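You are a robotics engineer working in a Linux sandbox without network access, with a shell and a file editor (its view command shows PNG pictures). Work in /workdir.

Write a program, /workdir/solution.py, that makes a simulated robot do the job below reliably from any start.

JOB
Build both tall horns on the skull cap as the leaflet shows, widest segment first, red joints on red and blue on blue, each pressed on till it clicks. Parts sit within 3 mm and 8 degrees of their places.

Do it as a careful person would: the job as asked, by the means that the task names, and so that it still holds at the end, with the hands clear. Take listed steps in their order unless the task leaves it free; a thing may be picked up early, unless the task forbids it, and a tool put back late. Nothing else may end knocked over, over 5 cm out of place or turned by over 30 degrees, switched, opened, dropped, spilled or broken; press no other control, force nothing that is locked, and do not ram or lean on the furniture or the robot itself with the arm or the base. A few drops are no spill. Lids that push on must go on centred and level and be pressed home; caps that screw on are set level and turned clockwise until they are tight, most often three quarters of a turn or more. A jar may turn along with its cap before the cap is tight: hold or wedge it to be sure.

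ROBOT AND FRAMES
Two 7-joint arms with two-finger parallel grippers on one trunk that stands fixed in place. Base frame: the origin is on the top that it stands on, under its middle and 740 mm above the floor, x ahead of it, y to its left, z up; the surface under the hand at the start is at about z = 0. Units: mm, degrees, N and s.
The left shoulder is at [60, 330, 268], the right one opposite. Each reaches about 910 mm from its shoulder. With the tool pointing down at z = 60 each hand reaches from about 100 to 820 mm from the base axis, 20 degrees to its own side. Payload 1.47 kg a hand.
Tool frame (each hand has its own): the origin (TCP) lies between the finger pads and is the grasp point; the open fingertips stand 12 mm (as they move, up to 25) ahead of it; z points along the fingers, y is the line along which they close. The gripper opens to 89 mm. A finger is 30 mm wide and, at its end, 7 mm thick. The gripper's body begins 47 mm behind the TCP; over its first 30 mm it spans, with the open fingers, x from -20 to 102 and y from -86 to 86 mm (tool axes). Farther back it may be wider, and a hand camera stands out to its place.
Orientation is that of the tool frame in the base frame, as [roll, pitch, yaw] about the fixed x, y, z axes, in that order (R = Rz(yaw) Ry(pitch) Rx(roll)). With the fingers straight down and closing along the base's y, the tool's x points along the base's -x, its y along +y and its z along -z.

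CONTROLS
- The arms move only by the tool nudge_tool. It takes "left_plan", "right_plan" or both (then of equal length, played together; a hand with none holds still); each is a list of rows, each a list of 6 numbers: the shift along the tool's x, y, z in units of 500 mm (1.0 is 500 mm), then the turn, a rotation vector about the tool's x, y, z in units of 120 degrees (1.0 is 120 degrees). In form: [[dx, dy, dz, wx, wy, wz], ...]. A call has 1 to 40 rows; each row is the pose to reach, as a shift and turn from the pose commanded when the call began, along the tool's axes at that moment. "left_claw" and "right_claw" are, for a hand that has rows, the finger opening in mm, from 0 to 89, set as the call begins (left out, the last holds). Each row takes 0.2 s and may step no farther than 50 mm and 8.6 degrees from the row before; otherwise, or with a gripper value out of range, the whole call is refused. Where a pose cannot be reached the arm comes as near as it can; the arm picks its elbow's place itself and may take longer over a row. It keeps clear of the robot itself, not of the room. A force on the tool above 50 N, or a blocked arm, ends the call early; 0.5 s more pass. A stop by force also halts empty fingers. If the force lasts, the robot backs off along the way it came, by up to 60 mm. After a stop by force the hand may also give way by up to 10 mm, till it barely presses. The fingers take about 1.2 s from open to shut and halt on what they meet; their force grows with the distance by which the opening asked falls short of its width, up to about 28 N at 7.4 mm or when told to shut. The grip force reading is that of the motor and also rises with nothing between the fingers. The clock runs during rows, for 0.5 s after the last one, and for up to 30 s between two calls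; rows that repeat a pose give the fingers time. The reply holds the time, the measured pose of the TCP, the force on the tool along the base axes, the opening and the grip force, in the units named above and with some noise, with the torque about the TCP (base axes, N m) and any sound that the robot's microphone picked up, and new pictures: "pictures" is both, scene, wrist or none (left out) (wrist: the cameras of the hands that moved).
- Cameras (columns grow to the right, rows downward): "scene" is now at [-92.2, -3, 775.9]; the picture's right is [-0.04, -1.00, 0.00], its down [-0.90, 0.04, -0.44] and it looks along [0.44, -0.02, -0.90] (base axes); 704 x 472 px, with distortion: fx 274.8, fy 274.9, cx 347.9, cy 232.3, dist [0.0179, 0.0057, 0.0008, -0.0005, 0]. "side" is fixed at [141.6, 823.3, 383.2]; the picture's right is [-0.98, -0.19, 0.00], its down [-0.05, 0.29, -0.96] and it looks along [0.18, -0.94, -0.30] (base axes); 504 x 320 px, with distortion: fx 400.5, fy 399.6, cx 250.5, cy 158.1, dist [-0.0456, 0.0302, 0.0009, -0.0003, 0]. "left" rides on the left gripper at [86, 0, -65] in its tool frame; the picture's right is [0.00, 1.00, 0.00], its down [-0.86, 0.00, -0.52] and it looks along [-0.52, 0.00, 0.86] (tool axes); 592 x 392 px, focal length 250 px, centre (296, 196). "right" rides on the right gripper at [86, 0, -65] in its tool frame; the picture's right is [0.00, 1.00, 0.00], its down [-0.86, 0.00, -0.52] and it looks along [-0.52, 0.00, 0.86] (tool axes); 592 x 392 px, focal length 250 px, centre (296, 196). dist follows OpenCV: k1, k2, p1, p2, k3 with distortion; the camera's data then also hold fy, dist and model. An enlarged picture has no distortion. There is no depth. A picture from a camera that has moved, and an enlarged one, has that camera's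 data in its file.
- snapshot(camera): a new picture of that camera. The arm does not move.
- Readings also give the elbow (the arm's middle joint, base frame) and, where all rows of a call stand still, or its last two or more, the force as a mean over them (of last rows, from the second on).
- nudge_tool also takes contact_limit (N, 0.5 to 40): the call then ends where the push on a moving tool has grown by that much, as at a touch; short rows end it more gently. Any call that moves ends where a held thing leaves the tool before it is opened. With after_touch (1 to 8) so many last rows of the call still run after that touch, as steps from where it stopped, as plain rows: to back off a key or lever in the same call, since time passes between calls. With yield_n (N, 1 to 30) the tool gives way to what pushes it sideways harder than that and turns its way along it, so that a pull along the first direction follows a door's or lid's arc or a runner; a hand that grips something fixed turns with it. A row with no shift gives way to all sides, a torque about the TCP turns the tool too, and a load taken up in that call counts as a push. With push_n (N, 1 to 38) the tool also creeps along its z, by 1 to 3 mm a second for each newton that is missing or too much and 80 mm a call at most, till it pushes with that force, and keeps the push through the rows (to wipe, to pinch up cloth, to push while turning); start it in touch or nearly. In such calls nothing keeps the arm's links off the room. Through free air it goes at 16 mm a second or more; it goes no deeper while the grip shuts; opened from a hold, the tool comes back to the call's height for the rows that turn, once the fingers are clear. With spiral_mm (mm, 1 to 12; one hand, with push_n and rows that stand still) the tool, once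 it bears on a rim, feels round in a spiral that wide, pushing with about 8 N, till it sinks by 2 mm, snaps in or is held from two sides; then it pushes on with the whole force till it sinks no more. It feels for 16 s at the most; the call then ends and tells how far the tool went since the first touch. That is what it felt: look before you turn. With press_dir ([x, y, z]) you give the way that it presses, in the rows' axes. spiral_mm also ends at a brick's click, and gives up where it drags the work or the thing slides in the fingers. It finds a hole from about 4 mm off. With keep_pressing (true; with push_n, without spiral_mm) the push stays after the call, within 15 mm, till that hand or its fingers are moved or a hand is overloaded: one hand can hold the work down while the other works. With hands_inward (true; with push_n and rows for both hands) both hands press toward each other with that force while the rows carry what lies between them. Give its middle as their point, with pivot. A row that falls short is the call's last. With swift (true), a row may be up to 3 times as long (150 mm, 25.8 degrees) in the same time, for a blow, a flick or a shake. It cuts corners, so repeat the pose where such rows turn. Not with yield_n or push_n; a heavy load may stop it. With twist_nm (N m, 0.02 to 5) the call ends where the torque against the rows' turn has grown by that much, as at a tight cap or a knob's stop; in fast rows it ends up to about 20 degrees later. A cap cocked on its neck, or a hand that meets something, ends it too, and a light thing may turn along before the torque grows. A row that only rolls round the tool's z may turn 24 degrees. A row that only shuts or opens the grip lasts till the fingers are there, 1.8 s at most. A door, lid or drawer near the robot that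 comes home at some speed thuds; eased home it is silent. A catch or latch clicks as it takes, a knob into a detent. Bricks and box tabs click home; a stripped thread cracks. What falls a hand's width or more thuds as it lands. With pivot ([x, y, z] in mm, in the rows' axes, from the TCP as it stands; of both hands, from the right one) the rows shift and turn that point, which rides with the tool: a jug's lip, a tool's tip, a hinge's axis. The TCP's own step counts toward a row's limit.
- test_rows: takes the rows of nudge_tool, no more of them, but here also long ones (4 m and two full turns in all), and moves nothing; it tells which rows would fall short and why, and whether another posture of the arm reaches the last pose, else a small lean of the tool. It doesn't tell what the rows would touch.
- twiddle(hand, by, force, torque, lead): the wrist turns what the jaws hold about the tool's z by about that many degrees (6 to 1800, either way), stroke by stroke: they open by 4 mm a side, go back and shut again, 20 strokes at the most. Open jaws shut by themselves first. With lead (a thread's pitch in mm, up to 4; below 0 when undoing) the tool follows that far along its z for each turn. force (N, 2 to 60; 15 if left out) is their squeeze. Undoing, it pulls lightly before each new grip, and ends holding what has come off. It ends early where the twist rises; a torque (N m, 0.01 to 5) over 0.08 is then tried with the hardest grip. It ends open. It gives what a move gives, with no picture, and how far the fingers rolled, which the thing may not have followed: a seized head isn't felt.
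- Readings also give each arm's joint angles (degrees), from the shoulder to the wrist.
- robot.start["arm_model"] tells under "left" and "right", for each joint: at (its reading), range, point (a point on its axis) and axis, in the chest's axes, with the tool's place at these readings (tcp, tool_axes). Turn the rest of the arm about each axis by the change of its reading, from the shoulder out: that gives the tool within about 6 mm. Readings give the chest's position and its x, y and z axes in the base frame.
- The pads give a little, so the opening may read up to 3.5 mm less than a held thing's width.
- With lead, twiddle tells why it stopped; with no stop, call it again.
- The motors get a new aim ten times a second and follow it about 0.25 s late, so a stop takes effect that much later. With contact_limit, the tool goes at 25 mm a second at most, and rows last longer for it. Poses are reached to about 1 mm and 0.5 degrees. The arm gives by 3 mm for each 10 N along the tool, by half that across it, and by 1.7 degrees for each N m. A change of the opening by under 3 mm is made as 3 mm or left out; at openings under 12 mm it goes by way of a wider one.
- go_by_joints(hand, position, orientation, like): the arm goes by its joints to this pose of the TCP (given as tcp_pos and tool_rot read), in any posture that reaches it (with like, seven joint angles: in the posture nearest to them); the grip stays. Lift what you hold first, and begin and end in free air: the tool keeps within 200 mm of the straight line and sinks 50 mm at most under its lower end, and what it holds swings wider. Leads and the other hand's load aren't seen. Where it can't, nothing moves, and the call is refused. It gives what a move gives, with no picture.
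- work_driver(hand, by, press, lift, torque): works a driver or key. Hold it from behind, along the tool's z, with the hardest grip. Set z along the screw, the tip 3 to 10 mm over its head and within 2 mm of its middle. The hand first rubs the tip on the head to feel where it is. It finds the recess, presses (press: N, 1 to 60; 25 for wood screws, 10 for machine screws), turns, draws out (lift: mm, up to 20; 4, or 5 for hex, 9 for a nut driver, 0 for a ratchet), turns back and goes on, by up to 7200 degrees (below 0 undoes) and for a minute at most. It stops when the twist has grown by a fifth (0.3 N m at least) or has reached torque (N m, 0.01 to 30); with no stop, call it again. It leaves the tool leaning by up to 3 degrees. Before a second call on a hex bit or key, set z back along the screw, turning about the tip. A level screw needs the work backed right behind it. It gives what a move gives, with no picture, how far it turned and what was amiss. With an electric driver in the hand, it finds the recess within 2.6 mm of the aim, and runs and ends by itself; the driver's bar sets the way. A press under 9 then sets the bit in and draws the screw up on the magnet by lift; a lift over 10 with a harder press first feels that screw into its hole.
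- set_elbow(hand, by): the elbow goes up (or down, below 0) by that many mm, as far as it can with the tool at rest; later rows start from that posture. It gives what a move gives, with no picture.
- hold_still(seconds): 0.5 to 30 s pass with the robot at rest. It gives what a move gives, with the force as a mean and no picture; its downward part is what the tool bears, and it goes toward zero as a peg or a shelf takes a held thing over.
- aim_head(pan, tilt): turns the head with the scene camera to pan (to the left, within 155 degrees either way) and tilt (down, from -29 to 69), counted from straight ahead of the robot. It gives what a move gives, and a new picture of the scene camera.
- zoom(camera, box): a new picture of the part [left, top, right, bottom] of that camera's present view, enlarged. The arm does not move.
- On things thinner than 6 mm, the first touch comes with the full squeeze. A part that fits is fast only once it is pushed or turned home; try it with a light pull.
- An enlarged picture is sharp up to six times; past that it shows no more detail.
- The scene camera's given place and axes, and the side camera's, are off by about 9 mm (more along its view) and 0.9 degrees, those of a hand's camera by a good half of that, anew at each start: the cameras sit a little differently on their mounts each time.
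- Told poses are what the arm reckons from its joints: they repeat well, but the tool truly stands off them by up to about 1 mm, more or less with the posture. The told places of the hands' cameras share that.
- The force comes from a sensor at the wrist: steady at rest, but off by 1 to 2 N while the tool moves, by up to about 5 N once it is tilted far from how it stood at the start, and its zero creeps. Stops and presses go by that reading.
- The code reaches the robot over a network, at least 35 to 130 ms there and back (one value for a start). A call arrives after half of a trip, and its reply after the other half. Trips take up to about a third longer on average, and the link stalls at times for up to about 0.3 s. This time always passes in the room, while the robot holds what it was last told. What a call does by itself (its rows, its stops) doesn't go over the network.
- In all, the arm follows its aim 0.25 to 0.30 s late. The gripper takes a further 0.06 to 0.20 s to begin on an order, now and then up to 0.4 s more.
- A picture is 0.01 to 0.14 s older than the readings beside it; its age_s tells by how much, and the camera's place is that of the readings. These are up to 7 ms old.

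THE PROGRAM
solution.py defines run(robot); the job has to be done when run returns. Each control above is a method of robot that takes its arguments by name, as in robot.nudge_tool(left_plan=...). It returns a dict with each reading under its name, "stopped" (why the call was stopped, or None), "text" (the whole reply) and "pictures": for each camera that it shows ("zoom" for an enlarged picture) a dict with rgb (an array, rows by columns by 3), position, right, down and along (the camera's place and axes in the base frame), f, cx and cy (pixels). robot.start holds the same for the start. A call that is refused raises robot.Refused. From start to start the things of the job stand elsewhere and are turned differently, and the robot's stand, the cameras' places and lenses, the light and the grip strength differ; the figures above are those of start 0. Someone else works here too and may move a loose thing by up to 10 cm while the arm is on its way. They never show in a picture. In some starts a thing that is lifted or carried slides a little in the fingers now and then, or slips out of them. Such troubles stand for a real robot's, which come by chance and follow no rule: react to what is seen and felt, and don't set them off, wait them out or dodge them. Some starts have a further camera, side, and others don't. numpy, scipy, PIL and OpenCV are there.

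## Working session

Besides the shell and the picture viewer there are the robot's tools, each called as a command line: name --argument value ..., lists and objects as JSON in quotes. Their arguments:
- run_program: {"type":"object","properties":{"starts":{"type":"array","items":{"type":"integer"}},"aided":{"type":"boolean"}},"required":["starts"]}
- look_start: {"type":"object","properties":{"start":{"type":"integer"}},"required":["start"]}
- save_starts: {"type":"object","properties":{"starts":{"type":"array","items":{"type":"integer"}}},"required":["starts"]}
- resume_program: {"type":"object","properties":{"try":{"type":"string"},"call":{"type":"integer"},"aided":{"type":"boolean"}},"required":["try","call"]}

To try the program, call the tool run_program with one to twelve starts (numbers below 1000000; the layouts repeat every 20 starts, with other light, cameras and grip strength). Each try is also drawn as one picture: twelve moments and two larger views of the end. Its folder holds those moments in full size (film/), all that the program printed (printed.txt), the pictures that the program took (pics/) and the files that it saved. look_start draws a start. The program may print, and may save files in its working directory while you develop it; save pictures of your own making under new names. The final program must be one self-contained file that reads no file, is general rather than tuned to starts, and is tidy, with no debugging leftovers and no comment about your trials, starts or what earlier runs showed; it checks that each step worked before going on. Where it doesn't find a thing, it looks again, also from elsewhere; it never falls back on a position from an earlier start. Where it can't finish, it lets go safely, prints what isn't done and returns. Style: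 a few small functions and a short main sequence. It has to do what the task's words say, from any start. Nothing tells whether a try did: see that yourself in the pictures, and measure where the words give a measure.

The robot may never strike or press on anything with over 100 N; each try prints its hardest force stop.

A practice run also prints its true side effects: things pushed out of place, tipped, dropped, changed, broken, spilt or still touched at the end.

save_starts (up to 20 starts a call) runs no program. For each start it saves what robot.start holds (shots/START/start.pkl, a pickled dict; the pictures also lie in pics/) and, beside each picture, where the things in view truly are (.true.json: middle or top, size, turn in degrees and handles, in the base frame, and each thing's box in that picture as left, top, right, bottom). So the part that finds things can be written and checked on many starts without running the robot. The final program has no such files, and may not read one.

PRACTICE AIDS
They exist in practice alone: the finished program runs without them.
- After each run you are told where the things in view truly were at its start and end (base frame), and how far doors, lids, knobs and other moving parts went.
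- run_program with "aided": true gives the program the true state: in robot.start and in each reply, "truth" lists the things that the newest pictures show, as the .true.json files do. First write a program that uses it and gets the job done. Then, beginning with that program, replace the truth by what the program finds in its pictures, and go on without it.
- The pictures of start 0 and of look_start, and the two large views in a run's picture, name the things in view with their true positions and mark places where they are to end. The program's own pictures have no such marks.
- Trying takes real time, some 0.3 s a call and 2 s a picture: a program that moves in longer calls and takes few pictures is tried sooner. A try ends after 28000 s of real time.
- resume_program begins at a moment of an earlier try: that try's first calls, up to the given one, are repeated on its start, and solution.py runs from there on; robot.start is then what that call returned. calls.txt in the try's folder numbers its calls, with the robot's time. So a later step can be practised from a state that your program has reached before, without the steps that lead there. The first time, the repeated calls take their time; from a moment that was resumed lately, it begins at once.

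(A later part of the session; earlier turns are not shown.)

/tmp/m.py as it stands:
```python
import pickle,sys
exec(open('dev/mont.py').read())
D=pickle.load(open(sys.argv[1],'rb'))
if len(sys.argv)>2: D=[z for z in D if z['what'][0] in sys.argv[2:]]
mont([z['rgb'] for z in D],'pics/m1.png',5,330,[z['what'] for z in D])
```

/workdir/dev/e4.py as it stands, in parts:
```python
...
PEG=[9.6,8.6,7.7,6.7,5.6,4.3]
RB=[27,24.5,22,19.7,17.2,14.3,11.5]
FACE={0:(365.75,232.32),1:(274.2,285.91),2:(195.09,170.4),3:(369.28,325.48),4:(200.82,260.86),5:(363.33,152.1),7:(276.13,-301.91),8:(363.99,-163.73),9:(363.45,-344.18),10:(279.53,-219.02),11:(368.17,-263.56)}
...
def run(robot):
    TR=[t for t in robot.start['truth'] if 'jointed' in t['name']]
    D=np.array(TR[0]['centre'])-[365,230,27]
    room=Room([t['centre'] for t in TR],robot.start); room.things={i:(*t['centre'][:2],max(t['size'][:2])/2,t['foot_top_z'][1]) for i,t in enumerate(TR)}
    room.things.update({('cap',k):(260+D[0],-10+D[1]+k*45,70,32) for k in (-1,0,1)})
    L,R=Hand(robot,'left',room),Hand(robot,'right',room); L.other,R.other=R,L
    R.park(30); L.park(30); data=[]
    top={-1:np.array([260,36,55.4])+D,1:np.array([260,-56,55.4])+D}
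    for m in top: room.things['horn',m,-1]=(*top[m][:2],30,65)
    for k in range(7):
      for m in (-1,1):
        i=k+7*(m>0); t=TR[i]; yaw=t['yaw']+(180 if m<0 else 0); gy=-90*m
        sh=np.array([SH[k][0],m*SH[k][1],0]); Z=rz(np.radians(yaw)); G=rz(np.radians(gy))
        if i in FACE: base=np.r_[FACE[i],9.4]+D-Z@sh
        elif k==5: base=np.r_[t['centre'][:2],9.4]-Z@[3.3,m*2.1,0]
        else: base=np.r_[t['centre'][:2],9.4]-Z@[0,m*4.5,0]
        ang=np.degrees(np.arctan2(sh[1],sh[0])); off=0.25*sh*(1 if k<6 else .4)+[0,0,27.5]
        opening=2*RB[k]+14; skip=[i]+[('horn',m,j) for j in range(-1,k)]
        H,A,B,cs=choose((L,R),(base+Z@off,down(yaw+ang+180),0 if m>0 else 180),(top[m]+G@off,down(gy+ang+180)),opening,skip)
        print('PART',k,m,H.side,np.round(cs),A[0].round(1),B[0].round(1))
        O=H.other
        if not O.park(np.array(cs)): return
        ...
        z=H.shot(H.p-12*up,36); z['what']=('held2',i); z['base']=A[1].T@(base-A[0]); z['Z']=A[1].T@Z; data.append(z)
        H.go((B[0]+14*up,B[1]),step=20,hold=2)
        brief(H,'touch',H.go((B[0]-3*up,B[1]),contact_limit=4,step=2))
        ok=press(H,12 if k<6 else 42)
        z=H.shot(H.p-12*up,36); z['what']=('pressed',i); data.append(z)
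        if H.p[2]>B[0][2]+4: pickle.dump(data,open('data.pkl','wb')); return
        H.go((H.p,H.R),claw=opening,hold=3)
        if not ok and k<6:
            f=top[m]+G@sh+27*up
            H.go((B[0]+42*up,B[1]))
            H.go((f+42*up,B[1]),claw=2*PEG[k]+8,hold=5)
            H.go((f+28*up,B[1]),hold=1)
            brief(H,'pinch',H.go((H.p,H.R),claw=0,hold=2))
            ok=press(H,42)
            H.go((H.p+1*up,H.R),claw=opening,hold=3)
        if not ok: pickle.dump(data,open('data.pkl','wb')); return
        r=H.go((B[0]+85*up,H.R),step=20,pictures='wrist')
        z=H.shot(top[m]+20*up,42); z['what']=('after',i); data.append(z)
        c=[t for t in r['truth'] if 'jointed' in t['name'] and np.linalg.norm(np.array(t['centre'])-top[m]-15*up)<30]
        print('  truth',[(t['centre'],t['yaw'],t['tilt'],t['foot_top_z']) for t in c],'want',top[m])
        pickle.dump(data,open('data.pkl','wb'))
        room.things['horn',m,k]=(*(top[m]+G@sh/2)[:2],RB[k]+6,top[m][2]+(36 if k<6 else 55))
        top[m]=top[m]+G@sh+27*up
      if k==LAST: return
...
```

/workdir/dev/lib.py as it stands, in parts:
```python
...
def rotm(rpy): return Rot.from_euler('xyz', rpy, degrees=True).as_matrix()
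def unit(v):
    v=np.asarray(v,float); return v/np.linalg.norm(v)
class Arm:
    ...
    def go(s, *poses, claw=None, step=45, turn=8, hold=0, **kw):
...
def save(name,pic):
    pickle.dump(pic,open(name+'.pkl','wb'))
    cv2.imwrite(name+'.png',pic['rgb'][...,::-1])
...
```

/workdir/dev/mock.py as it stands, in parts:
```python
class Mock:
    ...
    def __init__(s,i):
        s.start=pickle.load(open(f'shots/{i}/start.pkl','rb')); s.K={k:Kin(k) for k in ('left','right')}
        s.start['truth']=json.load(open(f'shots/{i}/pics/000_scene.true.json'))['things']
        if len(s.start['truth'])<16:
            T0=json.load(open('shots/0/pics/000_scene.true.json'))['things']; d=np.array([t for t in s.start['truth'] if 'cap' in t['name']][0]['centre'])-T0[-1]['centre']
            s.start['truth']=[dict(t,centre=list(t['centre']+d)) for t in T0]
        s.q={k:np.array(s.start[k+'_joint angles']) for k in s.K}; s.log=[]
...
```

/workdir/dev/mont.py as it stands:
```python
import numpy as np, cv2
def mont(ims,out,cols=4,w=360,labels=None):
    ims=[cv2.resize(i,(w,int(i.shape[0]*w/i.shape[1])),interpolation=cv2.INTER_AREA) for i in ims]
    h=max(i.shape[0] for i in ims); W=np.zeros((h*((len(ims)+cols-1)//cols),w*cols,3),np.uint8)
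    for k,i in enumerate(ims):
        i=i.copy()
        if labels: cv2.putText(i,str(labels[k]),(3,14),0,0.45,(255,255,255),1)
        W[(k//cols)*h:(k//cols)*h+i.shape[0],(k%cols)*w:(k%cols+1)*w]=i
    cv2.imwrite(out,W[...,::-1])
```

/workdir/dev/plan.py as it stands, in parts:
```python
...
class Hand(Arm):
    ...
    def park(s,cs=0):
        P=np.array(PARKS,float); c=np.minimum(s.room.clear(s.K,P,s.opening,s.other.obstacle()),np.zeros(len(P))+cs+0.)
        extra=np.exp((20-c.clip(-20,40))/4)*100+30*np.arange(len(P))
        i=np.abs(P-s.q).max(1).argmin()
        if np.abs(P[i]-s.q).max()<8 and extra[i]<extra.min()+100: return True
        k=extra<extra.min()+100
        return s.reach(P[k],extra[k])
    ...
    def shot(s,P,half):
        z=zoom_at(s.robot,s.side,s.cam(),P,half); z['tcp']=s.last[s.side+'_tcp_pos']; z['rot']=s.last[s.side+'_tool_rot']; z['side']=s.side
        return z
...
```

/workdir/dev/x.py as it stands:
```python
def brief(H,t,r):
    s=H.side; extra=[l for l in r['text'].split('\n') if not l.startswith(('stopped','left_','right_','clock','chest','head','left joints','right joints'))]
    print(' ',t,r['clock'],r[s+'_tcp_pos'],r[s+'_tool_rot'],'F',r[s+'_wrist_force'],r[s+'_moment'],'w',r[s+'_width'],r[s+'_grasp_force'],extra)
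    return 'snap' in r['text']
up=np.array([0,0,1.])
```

run_program --starts '[0]' --aided true

```text
start 0: the program ran to its end; ended at 402 s after 332 calls; force stops 0; side effects: none; picture: runs/012_start0/film.png
truly, at the start (base frame, mm): red-jointed horn segment middle [365.0, 230.0, 27.0], turned -81.0 degrees; red-jointed horn segment middle [274.0, 281.0, 27.0], turned -62.0 degrees; red-jointed horn segment middle [194.0, 164.0, 27.0], turned -71.0 degrees; red-jointed horn segment middle [363.0, 320.0, 26.0], turned -109.0 degrees; red-jointed horn segment middle [195.0, 254.0, 26.0], turned -104.0 degrees; red-jointed horn segment middle [361.0, 144.0, 26.0], turned -64.0 degrees; red-jointed horn tip middle [283.0, 183.0, 36.0], turned -125.0 degrees; blue-jointed horn segment middle [275.0, -300.0, 27.0], turned -67.0 degrees; blue-jointed horn segment middle [361.0, -161.0, 27.0], turned -69.0 degrees; blue-jointed horn segment middle [361.0, -339.0, 27.0], turned -92.0 degrees; blue-jointed horn segment middle [278.0, -210.0, 26.0], turned -104.0 degrees; blue-jointed horn segment middle [366.0, -255.0, 26.0], turned -105.0 degrees; blue-jointed horn segment middle [194.0, -274.0, 26.0], turned -107.0 degrees; blue-jointed horn tip middle [200.0, -181.0, 36.0], turned -94.0 degrees; tall horn leaflet middle [543.0, -53.0, 133.0], turned -96.0 degrees; skull cap middle [260.0, -10.0, 37.0], turned -90.0 degrees
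truly, at the end (base frame, mm): red-jointed horn segment middle [261.0, 37.0, 73.0], turned -89.0 degrees; red-jointed horn segment middle [261.0, 40.0, 100.0], turned -90.0 degrees; red-jointed horn segment middle [264.0, 48.0, 127.0], turned -89.0 degrees; red-jointed horn segment middle [268.0, 58.0, 153.0], turned -90.0 degrees; red-jointed horn segment middle [274.0, 71.0, 182.0], turned -91.0 degrees; red-jointed horn segment middle [361.0, 145.0, 26.0], turned -64.0 degrees; red-jointed horn tip middle [283.0, 183.0, 36.0], turned -125.0 degrees; blue-jointed horn segment middle [261.0, -55.0, 73.0], turned -91.0 degrees; blue-jointed horn segment middle [262.0, -59.0, 100.0], turned -90.0 degrees; blue-jointed horn segment middle [264.0, -66.0, 127.0], turned -91.0 degrees; blue-jointed horn segment middle [268.0, -77.0, 153.0], turned -90.0 degrees; blue-jointed horn segment middle [366.0, -255.0, 26.0], turned -105.0 degrees; blue-jointed horn segment middle [194.0, -273.0, 26.0], turned -107.0 degrees; blue-jointed horn tip middle [201.0, -181.0, 36.0], turned -94.0 degrees; skull cap middle [261.0, -9.0, 37.0], turned -90.0 degrees; tall horn board middle [281.0, -10.0, 5.0], turned -90.0 degrees
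 as was a
  touch 328.9 [268.2, -75.4, 165.4] [-180.0, 0.0, -67.6] F [0.0, 0.0, 0.6] [-0.05, 0.04, -0.02] w 38.3 26.9 []
     [268.2 -75.4 162.5] [268.2, -75.3, 165.3] [0.4, -2.4, 6.8] 38.3 False
     [268.2 -75.7 160.9] [268.5, -75.5, 165.2] [-0.5, -1.4, 8.4] 38.3 False
     [268.2 -75.9 159.6] [268.7, -75.4, 165.2] [-1.6, -2.9, 12.7] 38.3 False
  pinch 340.1 [270.6, -84.8, 191.4] [180.0, 0.0, -67.6] F [0.5, 0.3, 0.0] [-0.04, 0.01, -0.01] w 12.8 27.9 []
     [271.4 -84.7 188.4] [271.3, -84.5, 191.4] [-0.8, -1.6, 6.3] 12.8 False
     [271.3 -84.9 185.4] [271.6, -84.5, 191.2] [-1.1, -2.3, 12.0] 12.8 False
     [271.1 -85.2 182.4] [272.2, -84.4, 190.9] [-1.4, -4.6, 18.0] 12.8 False
     [271.  -85.7 179.4] [272.7, -84.7, 190.1] [-1.1, -4.3, 20.1] 12.8 False
     [270.8 -86.3 176.4] [272.9, -85.0, 189.6] [-1.5, -4.6, 24.5] 12.8 False
     [270.7 -86.8 173.4] [272.4, -84.4, 187.9] [-5.6, -4.7, 29.7] 12.8 True
  truth [([264.0, -66.0, 127.0], -91.0, 0, [109.0, 145.0]), ([268.0, -77.0, 153.0], -90.0, 0, [136.0, 171.0])] want [266.3  -72.55 136.4 ]
PART 4 -1 right [25. 17. 14.] [194.1 253.3  36.9] [272.8  67.7 190.9]
  lift 366.8 [194.4, 253.1, 98.5] [179.9, -0.1, -131.5] F [0.3, 0.3, -0.4] [-0.04, 0.06, -0.01] w 32.8 28.2 []
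   stopped hand): the force on the tool changed by as much as was a
  touch 374.8 [272.9, 68.3, 192.5] [180.0, 0.0, -117.5] F [0.1, 0.5, 0.5] [-0.03, 0.04, -0.01] w 32.8 28.1 []
     [272.9  68.4 189.6] [273.1, 68.8, 192.3] [0.0, 0.1, 6.0] 32.8 False
     [272.9  68.4 187.8] [273.3, 68.9, 192.3] [-0.1, 0.0, 8.3] 32.8 False
     [272.9  68.4 186.5] [273.5, 69.3, 192.2] [-1.1, -2.7, 13.2] 32.8 False
  pinch 386.4 [277.5, 76.2, 217.9] [180.0, 0.1, -117.5] F [0.3, 0.2, 0.0] [-0.04, 0.05, -0.01] w 10.8 27.9 []
     [277.5  76.7 215.4] [277.9, 76.8, 217.7] [0.1, 0.1, 3.7] 10.8 False
     [277.5  76.7 212.4] [277.9, 77.7, 217.1] [0.8, -0.4, 9.3] 10.8 False
     [277.6  76.6 209.4] [278.1, 78.8, 216.6] [0.9, 0.6, 12.0] 10.8 False
     [277.8  76.7 206.4] [278.7, 79.6, 215.9] [1.1, -0.9, 18.2] 10.8 False
     [277.9  76.6 203.4] [279.1, 79.9, 215.7] [0.7, -1.3, 22.3] 10.8 False
     [278.   76.4 200.4] [279.2, 80.4, 215.5] [-0.2, -4.7, 29.7] 10.8 False
     [277.9  75.9 197.4] [279.3, 80.5, 215.4] [-0.6, -5.4, 35.3] 10.8 False
     [277.9  75.2 195.5] [279.3, 80.6, 215.3] [-0.8, -5.5, 38.8] 10.8 False
     [277.8  74.6 194.2] [279.1, 80.4, 215.3] [0.3, -4.5, 40.2] 10.8 False
     [277.8  74.  193.3] [279.3, 80.5, 215.2] [-0.8, -5.2, 42.2] 10.8 False
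```

```bash
cd /workdir; grep -v stopped runs/012_start0/printed.txt | cut -c1-170 | head -125; python /tmp/m.py runs/012_start0/data.pkl held2 target pressed after between; python - <<'E'
import pickle
exec(open('/workdir/dev/mont.py').read())
D=pickle.load(open('/workdir/runs/012_start0/data.pkl','rb'))
D=[z for z in D if z['what'][1] in (3,10,4)]
mont([z['rgb'] for z in D],'/workdir/pics/m1.png',8,240,[z['what'] for z in D])
E
```

```text
PART 0 -1 left [23. 23. 23.] [365.6 230.7  36.9] [260.2  36.5  82.9]
  lift 17.1 [365.3, 230.4, 97.5] [179.9, 0.1, -97.0] F [0.3, 0.0, -0.3] [0.01, 0.04, 0.0] w 52.7 27.1 []
  touch 24.0 [260.4, 35.9, 84.9] [-179.9, -0.1, -106.0] F [-0.1, -0.1, 0.3] [0.0, 0.0, 0.0] w 52.7 27.3 []
     [260.4  35.9  82. ] [260.6, 36.0, 84.8] [-2.5, 2.1, 8.4] 52.7 False
     [260.1  36.1  80.6] [260.5, 35.9, 84.8] [-1.4, 1.2, 9.1] 52.7 False
     [259.9  36.3  79.5] [260.5, 35.8, 84.7] [-2.3, 1.9, 12.2] 52.7 False
  pinch 35.0 [260.4, 38.7, 110.9] [-180.0, 0.0, -106.0] F [0.2, -0.3, 0.4] [0.02, 0.02, 0.0] w 18.7 28.2 []
     [260.6  38.1 107.4] [260.9, 37.9, 110.5] [-1.0, 2.0, 7.3] 18.7 False
     [260.5  38.3 104.4] [261.2, 38.0, 110.3] [-2.2, 3.3, 13.7] 18.7 False
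     [260.2  38.7 101.4] [261.0, 38.4, 109.2] [-4.3, 6.0, 19.5] 18.7 True
  truth [([260.0, 36.0, 73.0], -89.0, 0, [55.0, 91.0])] want [260.   36.   55.4]
PART 0 1 right [25. 25. 25.] [ 275.1 -300.6   36.9] [260.2 -56.5  82.9]
   way right 27 16 2 [-16. -52.  29. 173.  26.  58.  39.]
  lift 59.3 [274.8, -300.5, 97.0] [179.9, -0.1, -51.2] F [0.1, 0.1, -0.5] [-0.01, 0.02, 0.0] w 52.7 27.0 []
  touch 66.7 [260.1, -56.4, 84.3] [-180.0, -0.1, -73.9] F [0.2, 0.0, 0.2] [-0.01, 0.04, 0.0] w 52.7 27.1 []
     [260.1 -56.4  81.3] [260.5, -56.0, 84.2] [-2.0, -0.7, 6.9] 52.7 False
     [259.9 -56.5  79.7] [260.5, -56.0, 84.2] [-3.0, -1.8, 9.8] 52.7 False
     [259.5 -56.7  78.7] [260.5, -56.0, 84.2] [-1.4, -2.9, 11.7] 52.7 False
     [259.4 -57.   77.9] [260.5, -55.9, 84.1] [-2.1, -3.9, 14.2] 52.7 False
  pinch 79.0 [260.5, -58.4, 110.5] [-179.9, 0.0, -74.2] F [0.0, 0.1, 0.4] [-0.01, 0.01, 0.0] w 18.7 28.0 []
     [260.6 -58.1 107.4] [261.0, -58.2, 110.3] [-1.5, -2.7, 7.7] 18.7 False
     [260.4 -58.4 104.4] [261.2, -58.1, 110.3] [-1.9, -3.8, 13.6] 18.7 False
     [260.2 -58.9 101.4] [261.7, -57.8, 109.6] [-3.2, -5.5, 19.6] 18.7 False
     [259.8 -59.5  98.4] [261.0, -58.2, 108.6] [-4.1, -6.6, 24.2] 18.7 True
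  truth [([260.0, -56.0, 73.0], -91.0, 0, [55.0, 91.0])] want [260.  -56.   55.4]
PART 1 -1 left [19. 19. 19.] [274.6 281.7  36.9] [261.2  39.4 109.9]
  lift 104.0 [274.6, 281.7, 97.3] [179.9, -0.1, -85.1] F [-0.4, -0.4, 0.0] [0.06, -0.06, 0.0] w 48.1 27.2 []
  touch 110.5 [261.8, 38.9, 111.9] [180.0, 0.0, -112.8] F [-0.1, -0.1, 0.6] [0.01, -0.02, 0.0] w 48.1 27.4 []
     [261.8  38.9 109. ] [261.8, 38.6, 111.8] [-2.1, 2.6, 7.5] 48.1 False
     [261.5  39.2 107.5] [261.8, 38.7, 111.8] [-1.0, 1.3, 8.4] 48.1 False
     [261.4  39.4 106.2] [261.8, 38.7, 111.7] [-2.4, 3.3, 13.0] 48.1 False
  pinch 121.9 [262.2, 43.8, 137.3] [-179.9, 0.0, -113.1] F [1.0, -1.0, 0.6] [0.06, -0.07, 0.01] w 16.7 27.9 []
     [262.9  43.2 134.4] [262.9, 43.1, 137.1] [-1.0, 1.3, 6.9] 16.7 False
     [262.8  43.3 131.4] [263.0, 43.2, 137.0] [-1.0, 1.7, 10.8] 16.7 False
     [262.7  43.5 128.4] [263.4, 43.0, 136.9] [-2.5, 4.3, 17.1] 16.7 False
     [262.4  44.1 125.4] [263.6, 42.9, 136.6] [-2.2, 6.3, 22.9] 16.7 False
     [262.1  44.8 122.4] [263.1, 43.3, 135.1] [-4.6, 7.0, 27.4] 16.7 True
  truth [([260.0, 36.0, 73.0], -89.0, 0, [55.0, 91.0]), ([261.0, 40.0, 100.0], -90.0, 0, [82.0, 118.0])] want [260.6  38.1  82.4]
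PART 1 1 right [25. 25. 25.] [ 361.1 -160.7   36.9] [261.2 -59.4 109.9]
  lift 146.5 [360.8, -160.3, 96.9] [-179.9, 0.0, -45.8] F [-0.2, 0.3, -0.5] [-0.05, -0.02, -0.01] w 48.1 26.5 []
  touch 153.2 [261.3, -59.0, 111.2] [-179.9, -0.1, -67.0] F [0.0, 0.0, 0.5] [-0.01, 0.01, 0.0] w 48.1 26.5 []
     [261.3 -59.  108.3] [261.6, -58.6, 111.1] [-2.2, -0.5, 7.1] 48.1 False
     [261.  -59.1 106.7] [261.6, -58.5, 111.1] [-0.8, -1.3, 8.6] 48.1 False
     [260.9 -59.2 105.4] [261.6, -58.5, 111.0] [-2.5, -3.5, 13.8] 48.1 False
  pinch 164.8 [262.7, -63.3, 137.1] [179.8, 0.2, -67.1] F [0.2, 0.2, 0.2] [-0.03, 0.04, 0.0] w 16.7 28.4 []
     [262.8 -63.3 134.4] [263.4, -62.9, 136.9] [-0.9, 0.0, 6.3] 16.7 False
     [262.7 -63.3 131.4] [263.4, -62.8, 136.9] [-1.0, -1.8, 10.4] 16.7 False
     [262.6 -63.5 128.4] [263.6, -62.7, 136.7] [-3.5, -4.9, 17.9] 16.7 False
     [262.2 -64.1 125.4] [263.7, -62.7, 136.5] [-3.3, -5.5, 23.2] 16.7 False
     [261.8 -64.7 122.4] [263.5, -62.4, 135.2] [-4.8, -4.6, 26.6] 16.7 False
     [261.2 -65.3 119.4] [262.9, -62.7, 134.4] [-6.4, -6.3, 32.3] 16.7 True
  truth [([260.0, -56.0, 73.0], -91.0, 0, [55.0, 91.0]), ([261.0, -59.0, 100.0], -90.0, 0, [82.0, 118.0])] want [260.6 -58.1  82.4]
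PART 2 -1 right [23. 23. 23.] [194.9 163.   36.9] [263.7  45.6 136.9]
  lift 187.4 [195.1, 162.5, 97.1] [179.8, 0.1, -91.7] F [0.0, 0.3, -0.3] [-0.04, 0.02, 0.0] w 43.6 26.9 []
  touch 194.6 [263.9, 46.2, 137.5] [-179.9, -0.2, -110.5] F [0.1, -0.1, 0.4] [-0.01, 0.04, 0.0] w 43.6 27.3 []
     [263.9  46.2 134.6] [264.1, 46.2, 137.3] [-1.3, -2.4, 7.4] 43.6 False
     [263.8  45.9 133.1] [264.1, 46.2, 137.3] [-0.5, -1.5, 8.7] 43.6 False
     [263.7  45.7 131.8] [264.1, 46.2, 137.3] [-1.0, -2.5, 11.2] 43.6 False
     [263.6  45.4 131. ] [264.1, 46.2, 137.3] [-1.7, -3.6, 13.7] 43.6 False
  pinch 207.2 [265.8, 51.5, 164.0] [179.9, 0.2, -111.0] F [0.1, 0.3, -0.1] [-0.05, 0.03, -0.01] w 14.8 27.3 []
     [266.3  52.6 161.4] [266.3, 52.5, 163.9] [-1.4, -2.0, 6.5] 14.8 False
     [266.1  52.3 158.4] [266.4, 52.6, 163.7] [-2.5, -2.3, 10.5] 14.8 False
     [265.8  52.1 155.4] [266.5, 53.5, 163.1] [-1.8, -1.6, 14.5] 14.8 False
     [265.6  51.9 152.4] [266.5, 53.7, 163.0] [-4.2, -4.7, 22.2] 14.8 False
     [265.1  51.3 149.4] [266.6, 53.8, 162.8] [-3.5, -6.2, 26.0] 14.8 False
     [264.7  50.6 146.4] [266.7, 53.8, 162.8] [-4.9, -7.2, 32.2] 14.8 False
     [264.1  49.7 143.8] [266.6, 53.6, 162.2] [-4.4, -8.1, 37.2] 14.8 False
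     [263.6  48.7 142.3] [266.3, 52.6, 161.2] [-5.0, -7.4, 37.7] 14.8 True
  truth [([261.0, 40.0, 100.0], -90.0, 0, [82.0, 118.0]), ([264.0, 47.0, 127.0], -89.0, 0, [109.0, 145.0])] want [262.8  43.3 109.4]
PART 2 1 right [25. 25. 25.] [ 361.1 -337.2   36.9] [263.7 -65.6 136.9]
MOVED {'name': 'blue-jointed horn segment', 'centre': [293.0, -281.0, 27.0], 'size': [51.0, 46.0, 36.0], 'yaw': -99.0, 'tilt': 0, 'foot_top_z': [9.0, 45.0]}
  lift 234.3 [292.5, -279.2, 96.8] [-179.9, 0.0, -78.3] F [0.1, 0.1, -0.6] [-0.02, 0.02, 0.0] w 43.6 27.7 []
  touch 240.8 [264.0, -65.2, 137.7] [-179.9, 0.0, -69.4] F [0.2, 0.5, 0.8] [-0.02, 0.0, 0.0] w 43.6 27.1 []
     [264.  -65.1 134.9] [264.5, -65.0, 137.6] [-1.3, 0.3, 6.3] 43.6 False
     [263.9 -65.1 133.1] [264.4, -64.9, 137.6] [-0.4, -0.4, 8.2] 43.6 False
     [263.8 -65.2 131.8] [264.5, -64.7, 137.5] [-2.0, -2.5, 13.4] 43.6 False
  pinch 252.0 [266.1, -73.1, 164.5] [-179.9, 0.0, -68.9] F [0.4, 0.2, 0.1] [-0.04, -0.02, 0.0] w 14.8 28.2 []
     [266.3 -72.5 161.4] [266.6, -72.9, 164.4] [-1.3, -1.9, 6.6] 14.8 False
     [266.2 -72.8 158.4] [266.7, -72.6, 164.3] [-1.7, -5.0, 13.2] 14.8 False
     [266.  -73.4 155.4] [267.4, -72.5, 163.8] [-3.1, -5.0, 18.8] 14.8 False
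     [265.6 -74.  152.4] [267.6, -72.6, 163.4] [-2.4, -4.8, 21.6] 14.8 False
     [265.3 -74.5 149.4] [267.3, -72.7, 161.7] [-3.6, -4.4, 24.0] 14.8 True
  truth [([261.0, -59.0, 100.0], -90.0, 0, [82.0, 118.0]), ([264.0, -66.0, 127.0], -91.0, 0, [109.0, 145.0])] want [262.8 -63.3 109.4]
PART 3 -1 left [25. 25. 25.] [362.8 318.   36.9] [267.6  55.6 163.9]
  lift 277.4 [362.7, 318.4, 97.3] [180.0, 0.0, -131.2] F [0.2, -0.5, 0.1] [0.07, 0.03, 0.0] w 38.9 27.6 []
  touch 284.5 [268.0, 56.0, 165.4] [179.9, 0.0, -112.2] F [-0.1, 0.2, 1.2] [0.04, -0.01, 0.01] w 38.9 28.0 []
     [268.   56.  162.6] [268.1, 56.0, 165.3] [-0.1, 2.5, 6.7] 38.9 False
     [268.   56.3 161. ] [268.2, 55.9, 165.3] [-0.4, 3.4, 8.5] 38.9 False
     [267.9  56.7 159.7] [268.3, 55.9, 165.2] [-2.0, 5.3, 13.1] 38.9 False
  pinch 295.9 [270.5, 64.6, 191.3] [180.0, 0.0, -112.2] F [-0.2, -0.7, 0.5] [0.1, -0.03, 0.0] w 12.8 28.0 []
     [271.3  64.7 188.4] [271.7, 64.4, 191.3] [-1.7, 2.1, 6.8] 12.8 False
     [271.1  64.9 185.4] [271.9, 64.2, 191.2] [-1.8, 4.3, 12.1] 12.8 False
     [270.9  65.4 182.4] [271.9, 64.4, 191.0] [-1.6, 3.7, 15.1] 12.8 False
     [270.7  65.9 179.4] [272.6, 64.2, 190.5] [-2.6, 6.0, 20.7] 12.8 False
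     [270.4  66.6 176.4] [272.6, 64.6, 189.6] [-2.6, 6.1, 24.1] 12.8 False
     [270.   67.3 173.4] [271.6, 64.3, 188.7] [-6.4, 4.9, 28.2] 12.8 True
  truth [([264.0, 47.0, 127.0], -89.0, 0, [109.0, 145.0]), ([268.0, 58.0, 153.0], -90.0, 0, [136.0, 171.0])] want [266.3   52.55 136.4 ]
PART 3 1 right [25. 25. 25.] [ 278.1 -209.2   36.9] [267.6 -75.6 163.9]
  lift 322.5 [277.4, -209.2, 96.9] [179.9, 0.1, -81.7] F [0.3, 0.1, -0.7] [-0.02, 0.06, 0.0] w 38.3 27.1 []
  touch 328.9 [268.2, -75.4, 165.4] [-180.0, 0.0, -67.6] F [0.0, 0.0, 0.6] [-0.05, 0.04, -0.02] w 38.3 26.9 []
     [268.2 -75.4 162.5] [268.2, -75.3, 165.3] [0.4, -2.4, 6.8] 38.3 False
     [268.2 -75.7 160.9] [268.5, -75.5, 165.2] [-0.5, -1.4, 8.4] 38.3 False
     [268.2 -75.9 159.6] [268.7, -75.4, 165.2] [-1.6, -2.9, 12.7] 38.3 False
  pinch 340.1 [270.6, -84.8, 191.4] [180.0, 0.0, -67.6] F [0.5, 0.3, 0.0] [-0.04, 0.01, -0.01] w 12.8 27.9 []
     [271.4 -84.7 188.4] [271.3, -84.5, 191.4] [-0.8, -1.6, 6.3] 12.8 False
     [271.3 -84.9 185.4] [271.6, -84.5, 191.2] [-1.1, -2.3, 12.0] 12.8 False
     [271.1 -85.2 182.4] [272.2, -84.4, 190.9] [-1.4, -4.6, 18.0] 12.8 False
     [271.  -85.7 179.4] [272.7, -84.7, 190.1] [-1.1, -4.3, 20.1] 12.8 False
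     [270.8 -86.3 176.4] [272.9, -85.0, 189.6] [-1.5, -4.6, 24.5] 12.8 False
     [270.7 -86.8 173.4] [272.4, -84.4, 187.9] [-5.6, -4.7, 29.7] 12.8 True
  truth [([264.0, -66.0, 127.0], -91.0, 0, [109.0, 145.0]), ([268.0, -77.0, 153.0], -90.0, 0, [136.0, 171.0])] want [266.3  -72.55 136.4 ]
PART 4 -1 right [25. 17. 14.] [194.1 253.3  36.9] [272.8  67.7 190.9]
  lift 366.8 [194.4, 253.1, 98.5] [179.9, -0.1, -131.5] F [0.3, 0.3, -0.4] [-0.04, 0.06, -0.01] w 32.8 28.2 []
  touch 374.8 [272.9, 68.3, 192.5] [180.0, 0.0, -117.5] F [0.1, 0.5, 0.5] [-0.03, 0.04, -0.01] w 32.8 28.1 []
     [272.9  68.4 189.6] [273.1, 68.8, 192.3] [0.0, 0.1, 6.0] 32.8 False
     [272.9  68.4 187.8] [273.3, 68.9, 192.3] [-0.1, 0.0, 8.3] 32.8 False
     [272.9  68.4 186.5] [273.5, 69.3, 192.2] [-1.1, -2.7, 13.2] 32.8 False
  pinch 386.4 [277.5, 76.2, 217.9] [180.0, 0.1, -117.5] F [0.3, 0.2, 0.0] [-0.04, 0.05, -0.01] w 10.8 27.9 []
     [277.5  76.7 215.4] [277.9, 76.8, 217.7] [0.1, 0.1, 3.7] 10.8 False
     [277.5  76.7 212.4] [277.9, 77.7, 217.1] [0.8, -0.4, 9.3] 10.8 False
     [277.6  76.6 209.4] [278.1, 78.8, 216.6] [0.9, 0.6, 12.0] 10.8 False
     [277.8  76.7 206.4] [278.7, 79.6, 215.9] [1.1, -0.9, 18.2] 10.8 False
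     [277.9  76.6 203.4] [279.1, 79.9, 215.7] [0.7, -1.3, 22.3] 10.8 False
     [278.   76.4 200.4] [279.2, 80.4, 215.5] [-0.2, -4.7, 29.7] 10.8 False
     [277.9  75.9 197.4] [279.3, 80.5, 215.4] [-0.6, -5.4, 35.3] 10.8 False
```

View /workdir/pics/m1.png

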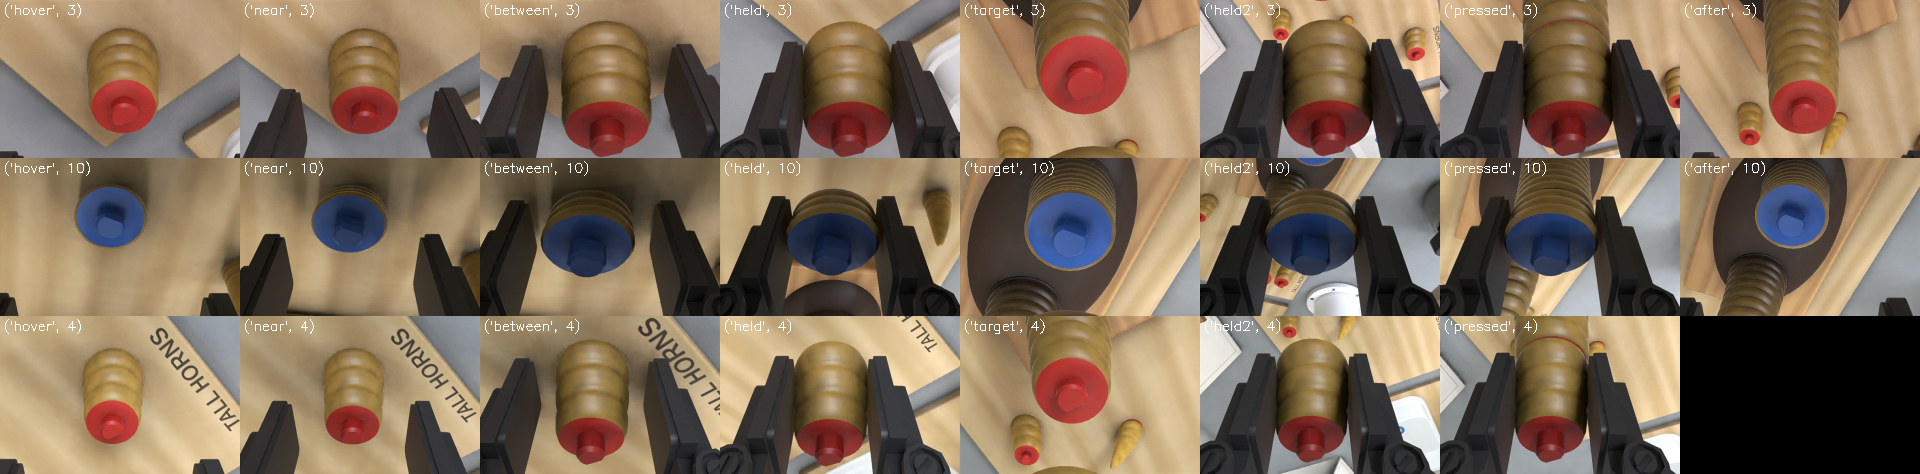

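```bash
cd /workdir; tail -28 runs/012_start0/calls.txt | tr '\n' ';'; cat >> dev/x.py <<'E'
def press(H,most,lean=(0,0),gain=0.12):
    for n in range(16):
        F=np.array(H.last[H.side+'_wrist_force'])
        if F[2]>most: break
        r=H.go((H.p+[(F[0]-lean[0]*F[2])*gain,(F[1]-lean[1]*F[2])*gain,-np.clip((most+3-F[2])*0.2,0.8,2)],H.R),step=1.5,hold=1)
        brief(H,str(H.p.round(1)),r)
        if 'snap' in r['text']: break
    ok='snap' in r['text']; H.go((r[H.side+'_tcp_pos'],H.R),step=4); return ok
E
cat > /tmp/e.py <<'E'
def run(robot):
    H=Hand(robot,'right',None); p,R=H.p.copy(),rotm([180,0,-117.5])
    brief(H,'start',robot.start)
    H.go((p,R),claw=48,hold=3)
    sock=np.array([271.3,64.8,192.1]); u=unit([6.2,11.9,0])
    H.go((p+42*up,R))
    f=sock+u*(13.4-5.6-1.5-15)
    H.go((f+42*up,R),claw=0,hold=6)
    H.go((f+30*up,R),hold=1)
    brief(H,'touch',H.go((f+20*up,R),contact_limit=3,step=2))
    save('a',H.shot(sock,36))
    press(H,42)
    save('b',H.shot(sock,36))
    H.go((f+80*up,R))
E
cat dev/lib.py dev/kin.py dev/plan.py dev/x.py /tmp/e.py > solution.py
```

```text
305 369.7 s go_by_joints;306 370.5 s nudge_tool;307 370.5 s zoom;308 370.6 s zoom;309 372.4 s nudge_tool;310 374.8 s nudge_tool;311 376.0 s nudge_tool;312 377.1 s nudge_tool;313 378.1 s nudge_tool;314 379.1 s nudge_tool;315 379.1 s zoom;316 380.9 s nudge_tool;317 381.7 s nudge_tool;318 383.5 s nudge_tool;319 384.4 s nudge_tool;320 386.4 s nudge_tool;321 387.8 s nudge_tool;322 389.1 s nudge_tool;323 390.5 s nudge_tool;324 391.9 s nudge_tool;325 393.3 s nudge_tool;326 394.6 s nudge_tool;327 396.0 s nudge_tool;328 397.2 s nudge_tool;329 398.1 s nudge_tool;330 399.1 s nudge_tool;331 400.9 s nudge_tool;332 402.2 s nudge_tool;
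```

resume_program --try "012_start0" --call 315 --aided true

```text
start 0: the program ran to its end; ended at 398 s after 17 calls; force stops 0; side effects: none; picture: runs/013_start0/film.png
truly, at the start (base frame, mm): red-jointed horn segment middle [365.0, 230.0, 27.0], turned -81.0 degrees; red-jointed horn segment middle [274.0, 281.0, 27.0], turned -62.0 degrees; red-jointed horn segment middle [194.0, 164.0, 27.0], turned -71.0 degrees; red-jointed horn segment middle [363.0, 320.0, 26.0], turned -109.0 degrees; red-jointed horn segment middle [195.0, 254.0, 26.0], turned -104.0 degrees; red-jointed horn segment middle [361.0, 144.0, 26.0], turned -64.0 degrees; red-jointed horn tip middle [283.0, 183.0, 36.0], turned -125.0 degrees; blue-jointed horn segment middle [275.0, -300.0, 27.0], turned -67.0 degrees; blue-jointed horn segment middle [361.0, -161.0, 27.0], turned -69.0 degrees; blue-jointed horn segment middle [361.0, -339.0, 27.0], turned -92.0 degrees; blue-jointed horn segment middle [278.0, -210.0, 26.0], turned -104.0 degrees; blue-jointed horn segment middle [366.0, -255.0, 26.0], turned -105.0 degrees; blue-jointed horn segment middle [194.0, -274.0, 26.0], turned -107.0 degrees; blue-jointed horn tip middle [200.0, -181.0, 36.0], turned -94.0 degrees; tall horn leaflet middle [543.0, -53.0, 133.0], turned -96.0 degrees; skull cap middle [260.0, -10.0, 37.0], turned -90.0 degrees
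truly, at the end (base frame, mm): red-jointed horn segment middle [261.0, 37.0, 73.0], turned -89.0 degrees; red-jointed horn segment middle [262.0, 40.0, 100.0], turned -90.0 degrees; red-jointed horn segment middle [264.0, 48.0, 127.0], turned -89.0 degrees; red-jointed horn segment middle [268.0, 58.0, 153.0], turned -90.0 degrees; red-jointed horn segment middle [274.0, 71.0, 180.0], turned -90.0 degrees; red-jointed horn segment middle [361.0, 145.0, 26.0], turned -64.0 degrees; red-jointed horn tip middle [283.0, 183.0, 36.0], turned -125.0 degrees; blue-jointed horn segment middle [261.0, -55.0, 73.0], turned -91.0 degrees; blue-jointed horn segment middle [262.0, -59.0, 100.0], turned -90.0 degrees; blue-jointed horn segment middle [264.0, -66.0, 127.0], turned -91.0 degrees; blue-jointed horn segment middle [268.0, -77.0, 153.0], turned -90.0 degrees; blue-jointed horn segment middle [366.0, -255.0, 26.0], turned -105.0 degrees; blue-jointed horn segment middle [194.0, -273.0, 26.0], turned -107.0 degrees; blue-jointed horn tip middle [201.0, -181.0, 36.0], turned -94.0 degrees; skull cap middle [261.0, -9.0, 37.0], turned -90.0 degrees; tall horn board middle [281.0, -10.0, 5.0], turned -90.0 degrees
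  start 379.1 [273.4, 68.4, 192.5] [-180.0, 0.1, -117.5] F [0.3, 0.9, 0.9] [-0.02, 0.04, -0.01] w 32.8 28.5 ['2.42 times; it has an f, cx and cy of its own']
   stopped hand): the force on the tool changed by as much as was a
  touch 385.9 [266.9, 58.0, 215.3] [179.9, 0.2, -117.5] F [0.1, 0.1, 0.5] [-0.05, 0.02, -0.01] w 0.0 22.8 []
  [266.9  58.  213.3] 387.2 [267.1, 57.9, 215.2] [-180.0, 0.1, -117.5] F [0.0, 0.9, 3.9] [-0.02, 0.02, 0.0] w 0.0 22.1 []
  [266.9  58.1 211.3] 388.4 [267.2, 58.5, 214.7] [-179.9, 0.1, -117.5] F [-1.0, -1.4, 8.4] [-0.03, 0.02, 0.0] w 0.0 22.4 []
  [266.8  58.  209.3] 389.5 [267.2, 58.9, 214.6] [-179.9, 0.2, -117.5] F [-1.6, -3.5, 12.8] [-0.03, 0.01, 0.0] w 0.0 21.7 []
  [266.6  57.5 207.3] 390.7 [267.3, 59.0, 214.5] [-179.9, 0.4, -117.5] F [-1.8, -3.5, 16.4] [0.0, -0.02, 0.0] w 0.0 21.6 []
  [266.4  57.1 205.3] 391.9 [267.3, 58.8, 214.4] [180.0, 0.6, -117.4] F [-1.8, -2.7, 18.1] [0.05, -0.01, 0.0] w 0.0 21.7 []
  [266.2  56.8 203.3] 393.0 [267.4, 59.4, 214.1] [180.0, 0.8, -117.5] F [-0.8, -2.2, 21.5] [0.11, -0.04, 0.0] w 0.0 21.9 []
  [266.1  56.5 201.3] 394.2 [267.4, 59.7, 213.9] [180.0, 0.9, -117.5] F [-1.1, -3.7, 25.4] [0.1, -0.06, 0.0] w 0.0 21.2 []
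  [265.9  56.1 199.3] 395.4 [267.2, 59.2, 213.3] [180.0, 1.0, -117.5] F [-2.5, -5.5, 28.9] [0.09, -0.05, -0.01] w 0.0 21.7 ['heard: snap']
```

```bash
cd /workdir; tail -1 runs/013_start0/calls.txt; python - <<'E'
s=open('dev/e4.py').read()
a=s.index("            f=top[m]+G@sh+27*up"); b=s.index("        if not ok: pickle")
s=s[:a]+'''            n=np.linalg.norm(sh); f=top[m]+27*up+(G@sh/n*(n-PEG[k]-1.5-15) if k>1 else 8*up)
            H.go((B[0]+42*up,B[1]))
            H.go((np.r_[f[:2],B[0][2]+42],B[1]),claw=0,hold=5)
            H.go((f+30*up,B[1]),hold=1)
            brief(H,'touch2',H.go((f+20*up,B[1]),contact_limit=3,step=2))
            ok=press(H,42)
            H.go((H.p+15*up,H.R)); H.go((H.p,H.R),claw=opening,hold=3)
'''+s[b:]
s=s.replace("""    TR=[t for t in robot.start['truth'] if 'jointed' in t['name']]
""","""    TR=[t for t in (robot.start['truth'] if not FROM else json.load(open('/workdir/shots/0/pics/000_scene.true.json'))['things'] if 0 else TR0) if 'jointed' in t['name']]
""")
s=s.replace("R.park(30); L.park(30); data=[]","data=[]\n    if not FROM: R.park(30); L.park(30)")
s=s.replace("    for m in top: room","    if FROM: top={m:top[m]+[.8,.8,0] for m in top}\n    for m in top: room")
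s=s.replace("        if i in FACE:","""        if 2*k+(m>0)<FROM:
            del room.things[i]; room.things['horn',m,k]=(*(top[m]+G@sh/2)[:2],RB[k]+6,top[m][2]+36); top[m]=top[m]+G@sh+27*np.array([0,0,1.]); continue
        if i in FACE:""")
import json
T=json.load(open('shots/0/pics/000_scene.true.json'))['things']
s+="FROM=9\nTR0="+repr([{k:t[k] for k in ('name','centre','size','yaw','foot_top_z')} for t in T])+"\n"
open('dev/e4.py','w').write(s)
E
cat dev/lib.py dev/kin.py dev/plan.py dev/e4.py > solution.py
```

```text
332 397.8 s nudge_tool
```

resume_program --try "013_start0" --call 332 --aided true

```text
start 0: the program ran to its end; ended at 512 s after 100 calls; force stops 0; side effects: th blue5 is still touched; picture: runs/014_start0/film.png
truly, at the start (base frame, mm): red-jointed horn segment middle [365.0, 230.0, 27.0], turned -81.0 degrees; red-jointed horn segment middle [274.0, 281.0, 27.0], turned -62.0 degrees; red-jointed horn segment middle [194.0, 164.0, 27.0], turned -71.0 degrees; red-jointed horn segment middle [363.0, 320.0, 26.0], turned -109.0 degrees; red-jointed horn segment middle [195.0, 254.0, 26.0], turned -104.0 degrees; red-jointed horn segment middle [361.0, 144.0, 26.0], turned -64.0 degrees; red-jointed horn tip middle [283.0, 183.0, 36.0], turned -125.0 degrees; blue-jointed horn segment middle [275.0, -300.0, 27.0], turned -67.0 degrees; blue-jointed horn segment middle [361.0, -161.0, 27.0], turned -69.0 degrees; blue-jointed horn segment middle [361.0, -339.0, 27.0], turned -92.0 degrees; blue-jointed horn segment middle [278.0, -210.0, 26.0], turned -104.0 degrees; blue-jointed horn segment middle [366.0, -255.0, 26.0], turned -105.0 degrees; blue-jointed horn segment middle [194.0, -274.0, 26.0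], turned -107.0 degrees; blue-jointed horn tip middle [200.0, -181.0, 36.0], turned -94.0 degrees; tall horn leaflet middle [543.0, -53.0, 133.0], turned -96.0 degrees; skull cap middle [260.0, -10.0, 37.0], turned -90.0 degrees
truly, at the end (base frame, mm): red-jointed horn segment middle [261.0, 37.0, 73.0], turned -89.0 degrees; red-jointed horn segment middle [262.0, 40.0, 100.0], turned -90.0 degrees; red-jointed horn segment middle [264.0, 48.0, 127.0], turned -89.0 degrees; red-jointed horn segment middle [269.0, 58.0, 153.0], turned -90.0 degrees; red-jointed horn segment middle [274.0, 71.0, 180.0], turned -90.0 degrees; red-jointed horn segment middle [281.0, 82.0, 207.0], turned -90.0 degrees; red-jointed horn tip middle [283.0, 183.0, 36.0], turned -125.0 degrees; blue-jointed horn segment middle [261.0, -55.0, 73.0], turned -91.0 degrees; blue-jointed horn segment middle [262.0, -59.0, 100.0], turned -90.0 degrees; blue-jointed horn segment middle [264.0, -66.0, 127.0], turned -91.0 degrees; blue-jointed horn segment middle [269.0, -77.0, 153.0], turned -90.0 degrees; blue-jointed horn segment middle [274.0, -90.0, 180.0], turned -91.0 degrees; blue-jointed horn segment middle [282.0, -100.0, 209.0], turned -89.0 degrees; blue-jointed horn tip middle [201.0, -181.0, 36.0], turned -94.0 degrees; skull cap middle [261.0, -9.0, 37.0], turned -90.0 degrees; tall horn board middle [281.0, -10.0, 5.0], turned -90.0 degrees
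1, -74.9, 215.2] [-1.2, -2.0, 11.6] 0.0 False
     [267.9 -75.6 206.7] [269.2, -75.2, 214.2] [-3.8, -3.8, 16.3] 0.0 True
  truth [([269.0, -77.0, 153.0], -90.0, 0, [136.0, 171.0]), ([274.0, -89.0, 180.0], -91.0, 0, [163.0, 198.0])] want [272.1  -83.95 163.4 ]
PART 5 -1 left [25. 25. 25.] [361.3 143.3  36.9] [280.2  79.8 217.9]
  lift 456.5 [360.7, 142.7, 97.2] [179.9, 0.1, -103.2] F [0.0, -0.4, 0.0] [0.07, -0.01, 0.0] w 27.5 28.2 []
   stopped and): the force on the tool changed by as much as was as
  touch 462.8 [280.9, 80.5, 222.4] [180.0, -0.2, -129.3] F [-0.6, -0.2, 0.0] [0.13, -0.08, -0.01] w 27.5 28.3 []
     [280.8  80.5 219.4] [280.5, 80.3, 220.4] [-0.5, 0.2, 0.1] 27.5 False
     [280.8  80.5 216.4] [280.8, 80.4, 218.5] [-0.4, 1.6, 3.3] 27.5 False
     [280.7  80.7 214.1] [280.9, 80.7, 218.2] [-0.5, 3.0, 8.4] 27.5 False
     [280.7  81.1 212.8] [281.1, 80.7, 218.2] [-1.2, 3.6, 10.5] 27.5 False
     [280.5  81.5 211.9] [281.3, 80.7, 218.1] [-2.1, 4.1, 12.5] 27.5 False
   stopped and): the force on the tool changed by as much as was as
  touch2 476.4 [272.6, 70.2, 242.9] [-179.9, 0.4, -129.4] F [-0.7, -0.1, 0.8] [0.07, -0.09, -0.01] w 0.0 21.9 []
     [272.5  70.2 239.9] [272.6, 70.1, 242.6] [0.0, 1.1, 6.0] 0.0 False
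     [272.5  70.3 236.9] [273.0, 69.7, 242.5] [-1.8, 2.9, 11.9] 0.0 False
     [272.3  70.7 233.9] [273.0, 69.5, 242.4] [-1.7, 4.2, 15.5] 0.0 False
     [272.1  71.2 230.9] [273.4, 70.0, 242.0] [-2.3, 3.7, 20.1] 0.0 False
     [271.8  71.6 227.9] [273.2, 70.3, 240.7] [-3.9, 5.4, 24.5] 0.0 True
  truth [([274.0, 71.0, 180.0], -90.0, 0, [163.0, 198.0]), ([281.0, 82.0, 207.0], -90.0, 0, [190.0, 225.0])] want [278.3   77.45 190.4 ]
PART 5 1 left [25. 18.  4.] [ 194.1 -273.    36.9] [280.2 -98.2 217.9]
  lift 499.3 [194.2, -273.2, 111.3] [-180.0, 0.0, -67.8] F [-0.3, -1.1, 0.1] [0.17, -0.05, 0.0] w 24.5 28.2 []
   stopped and): the force on the tool changed by as much as was as
  touch 504.8 [280.4, -98.8, 232.7] [179.8, -0.3, -50.8] F [-0.6, -1.3, 1.6] [0.09, -0.05, -0.01] w 24.5 27.6 []
     [280.3 -99.  230. ] [280.7, -99.4, 232.6] [-0.7, -2.0, 5.1] 24.5 False
     [280.2 -99.2 228. ] [280.8, -99.5, 232.5] [-1.0, -2.0, 6.4] 24.5 False
     [280.1 -99.4 226.3] [280.7, -99.9, 232.2] [-0.6, -1.0, 9.7] 24.5 False
     [280.1 -99.6 225.3] [280.8, -100.3, 232.1] [-0.9, -0.3, 11.0] 24.5 False
     [279.9 -99.6 224.5] [280.9, -100.4, 232.1] [-0.7, -0.4, 10.8] 24.5 False
     [279.9 -99.6 223.6] [281.0, -100.3, 232.1] [-1.2, -0.9, 12.6] 24.5 False
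```

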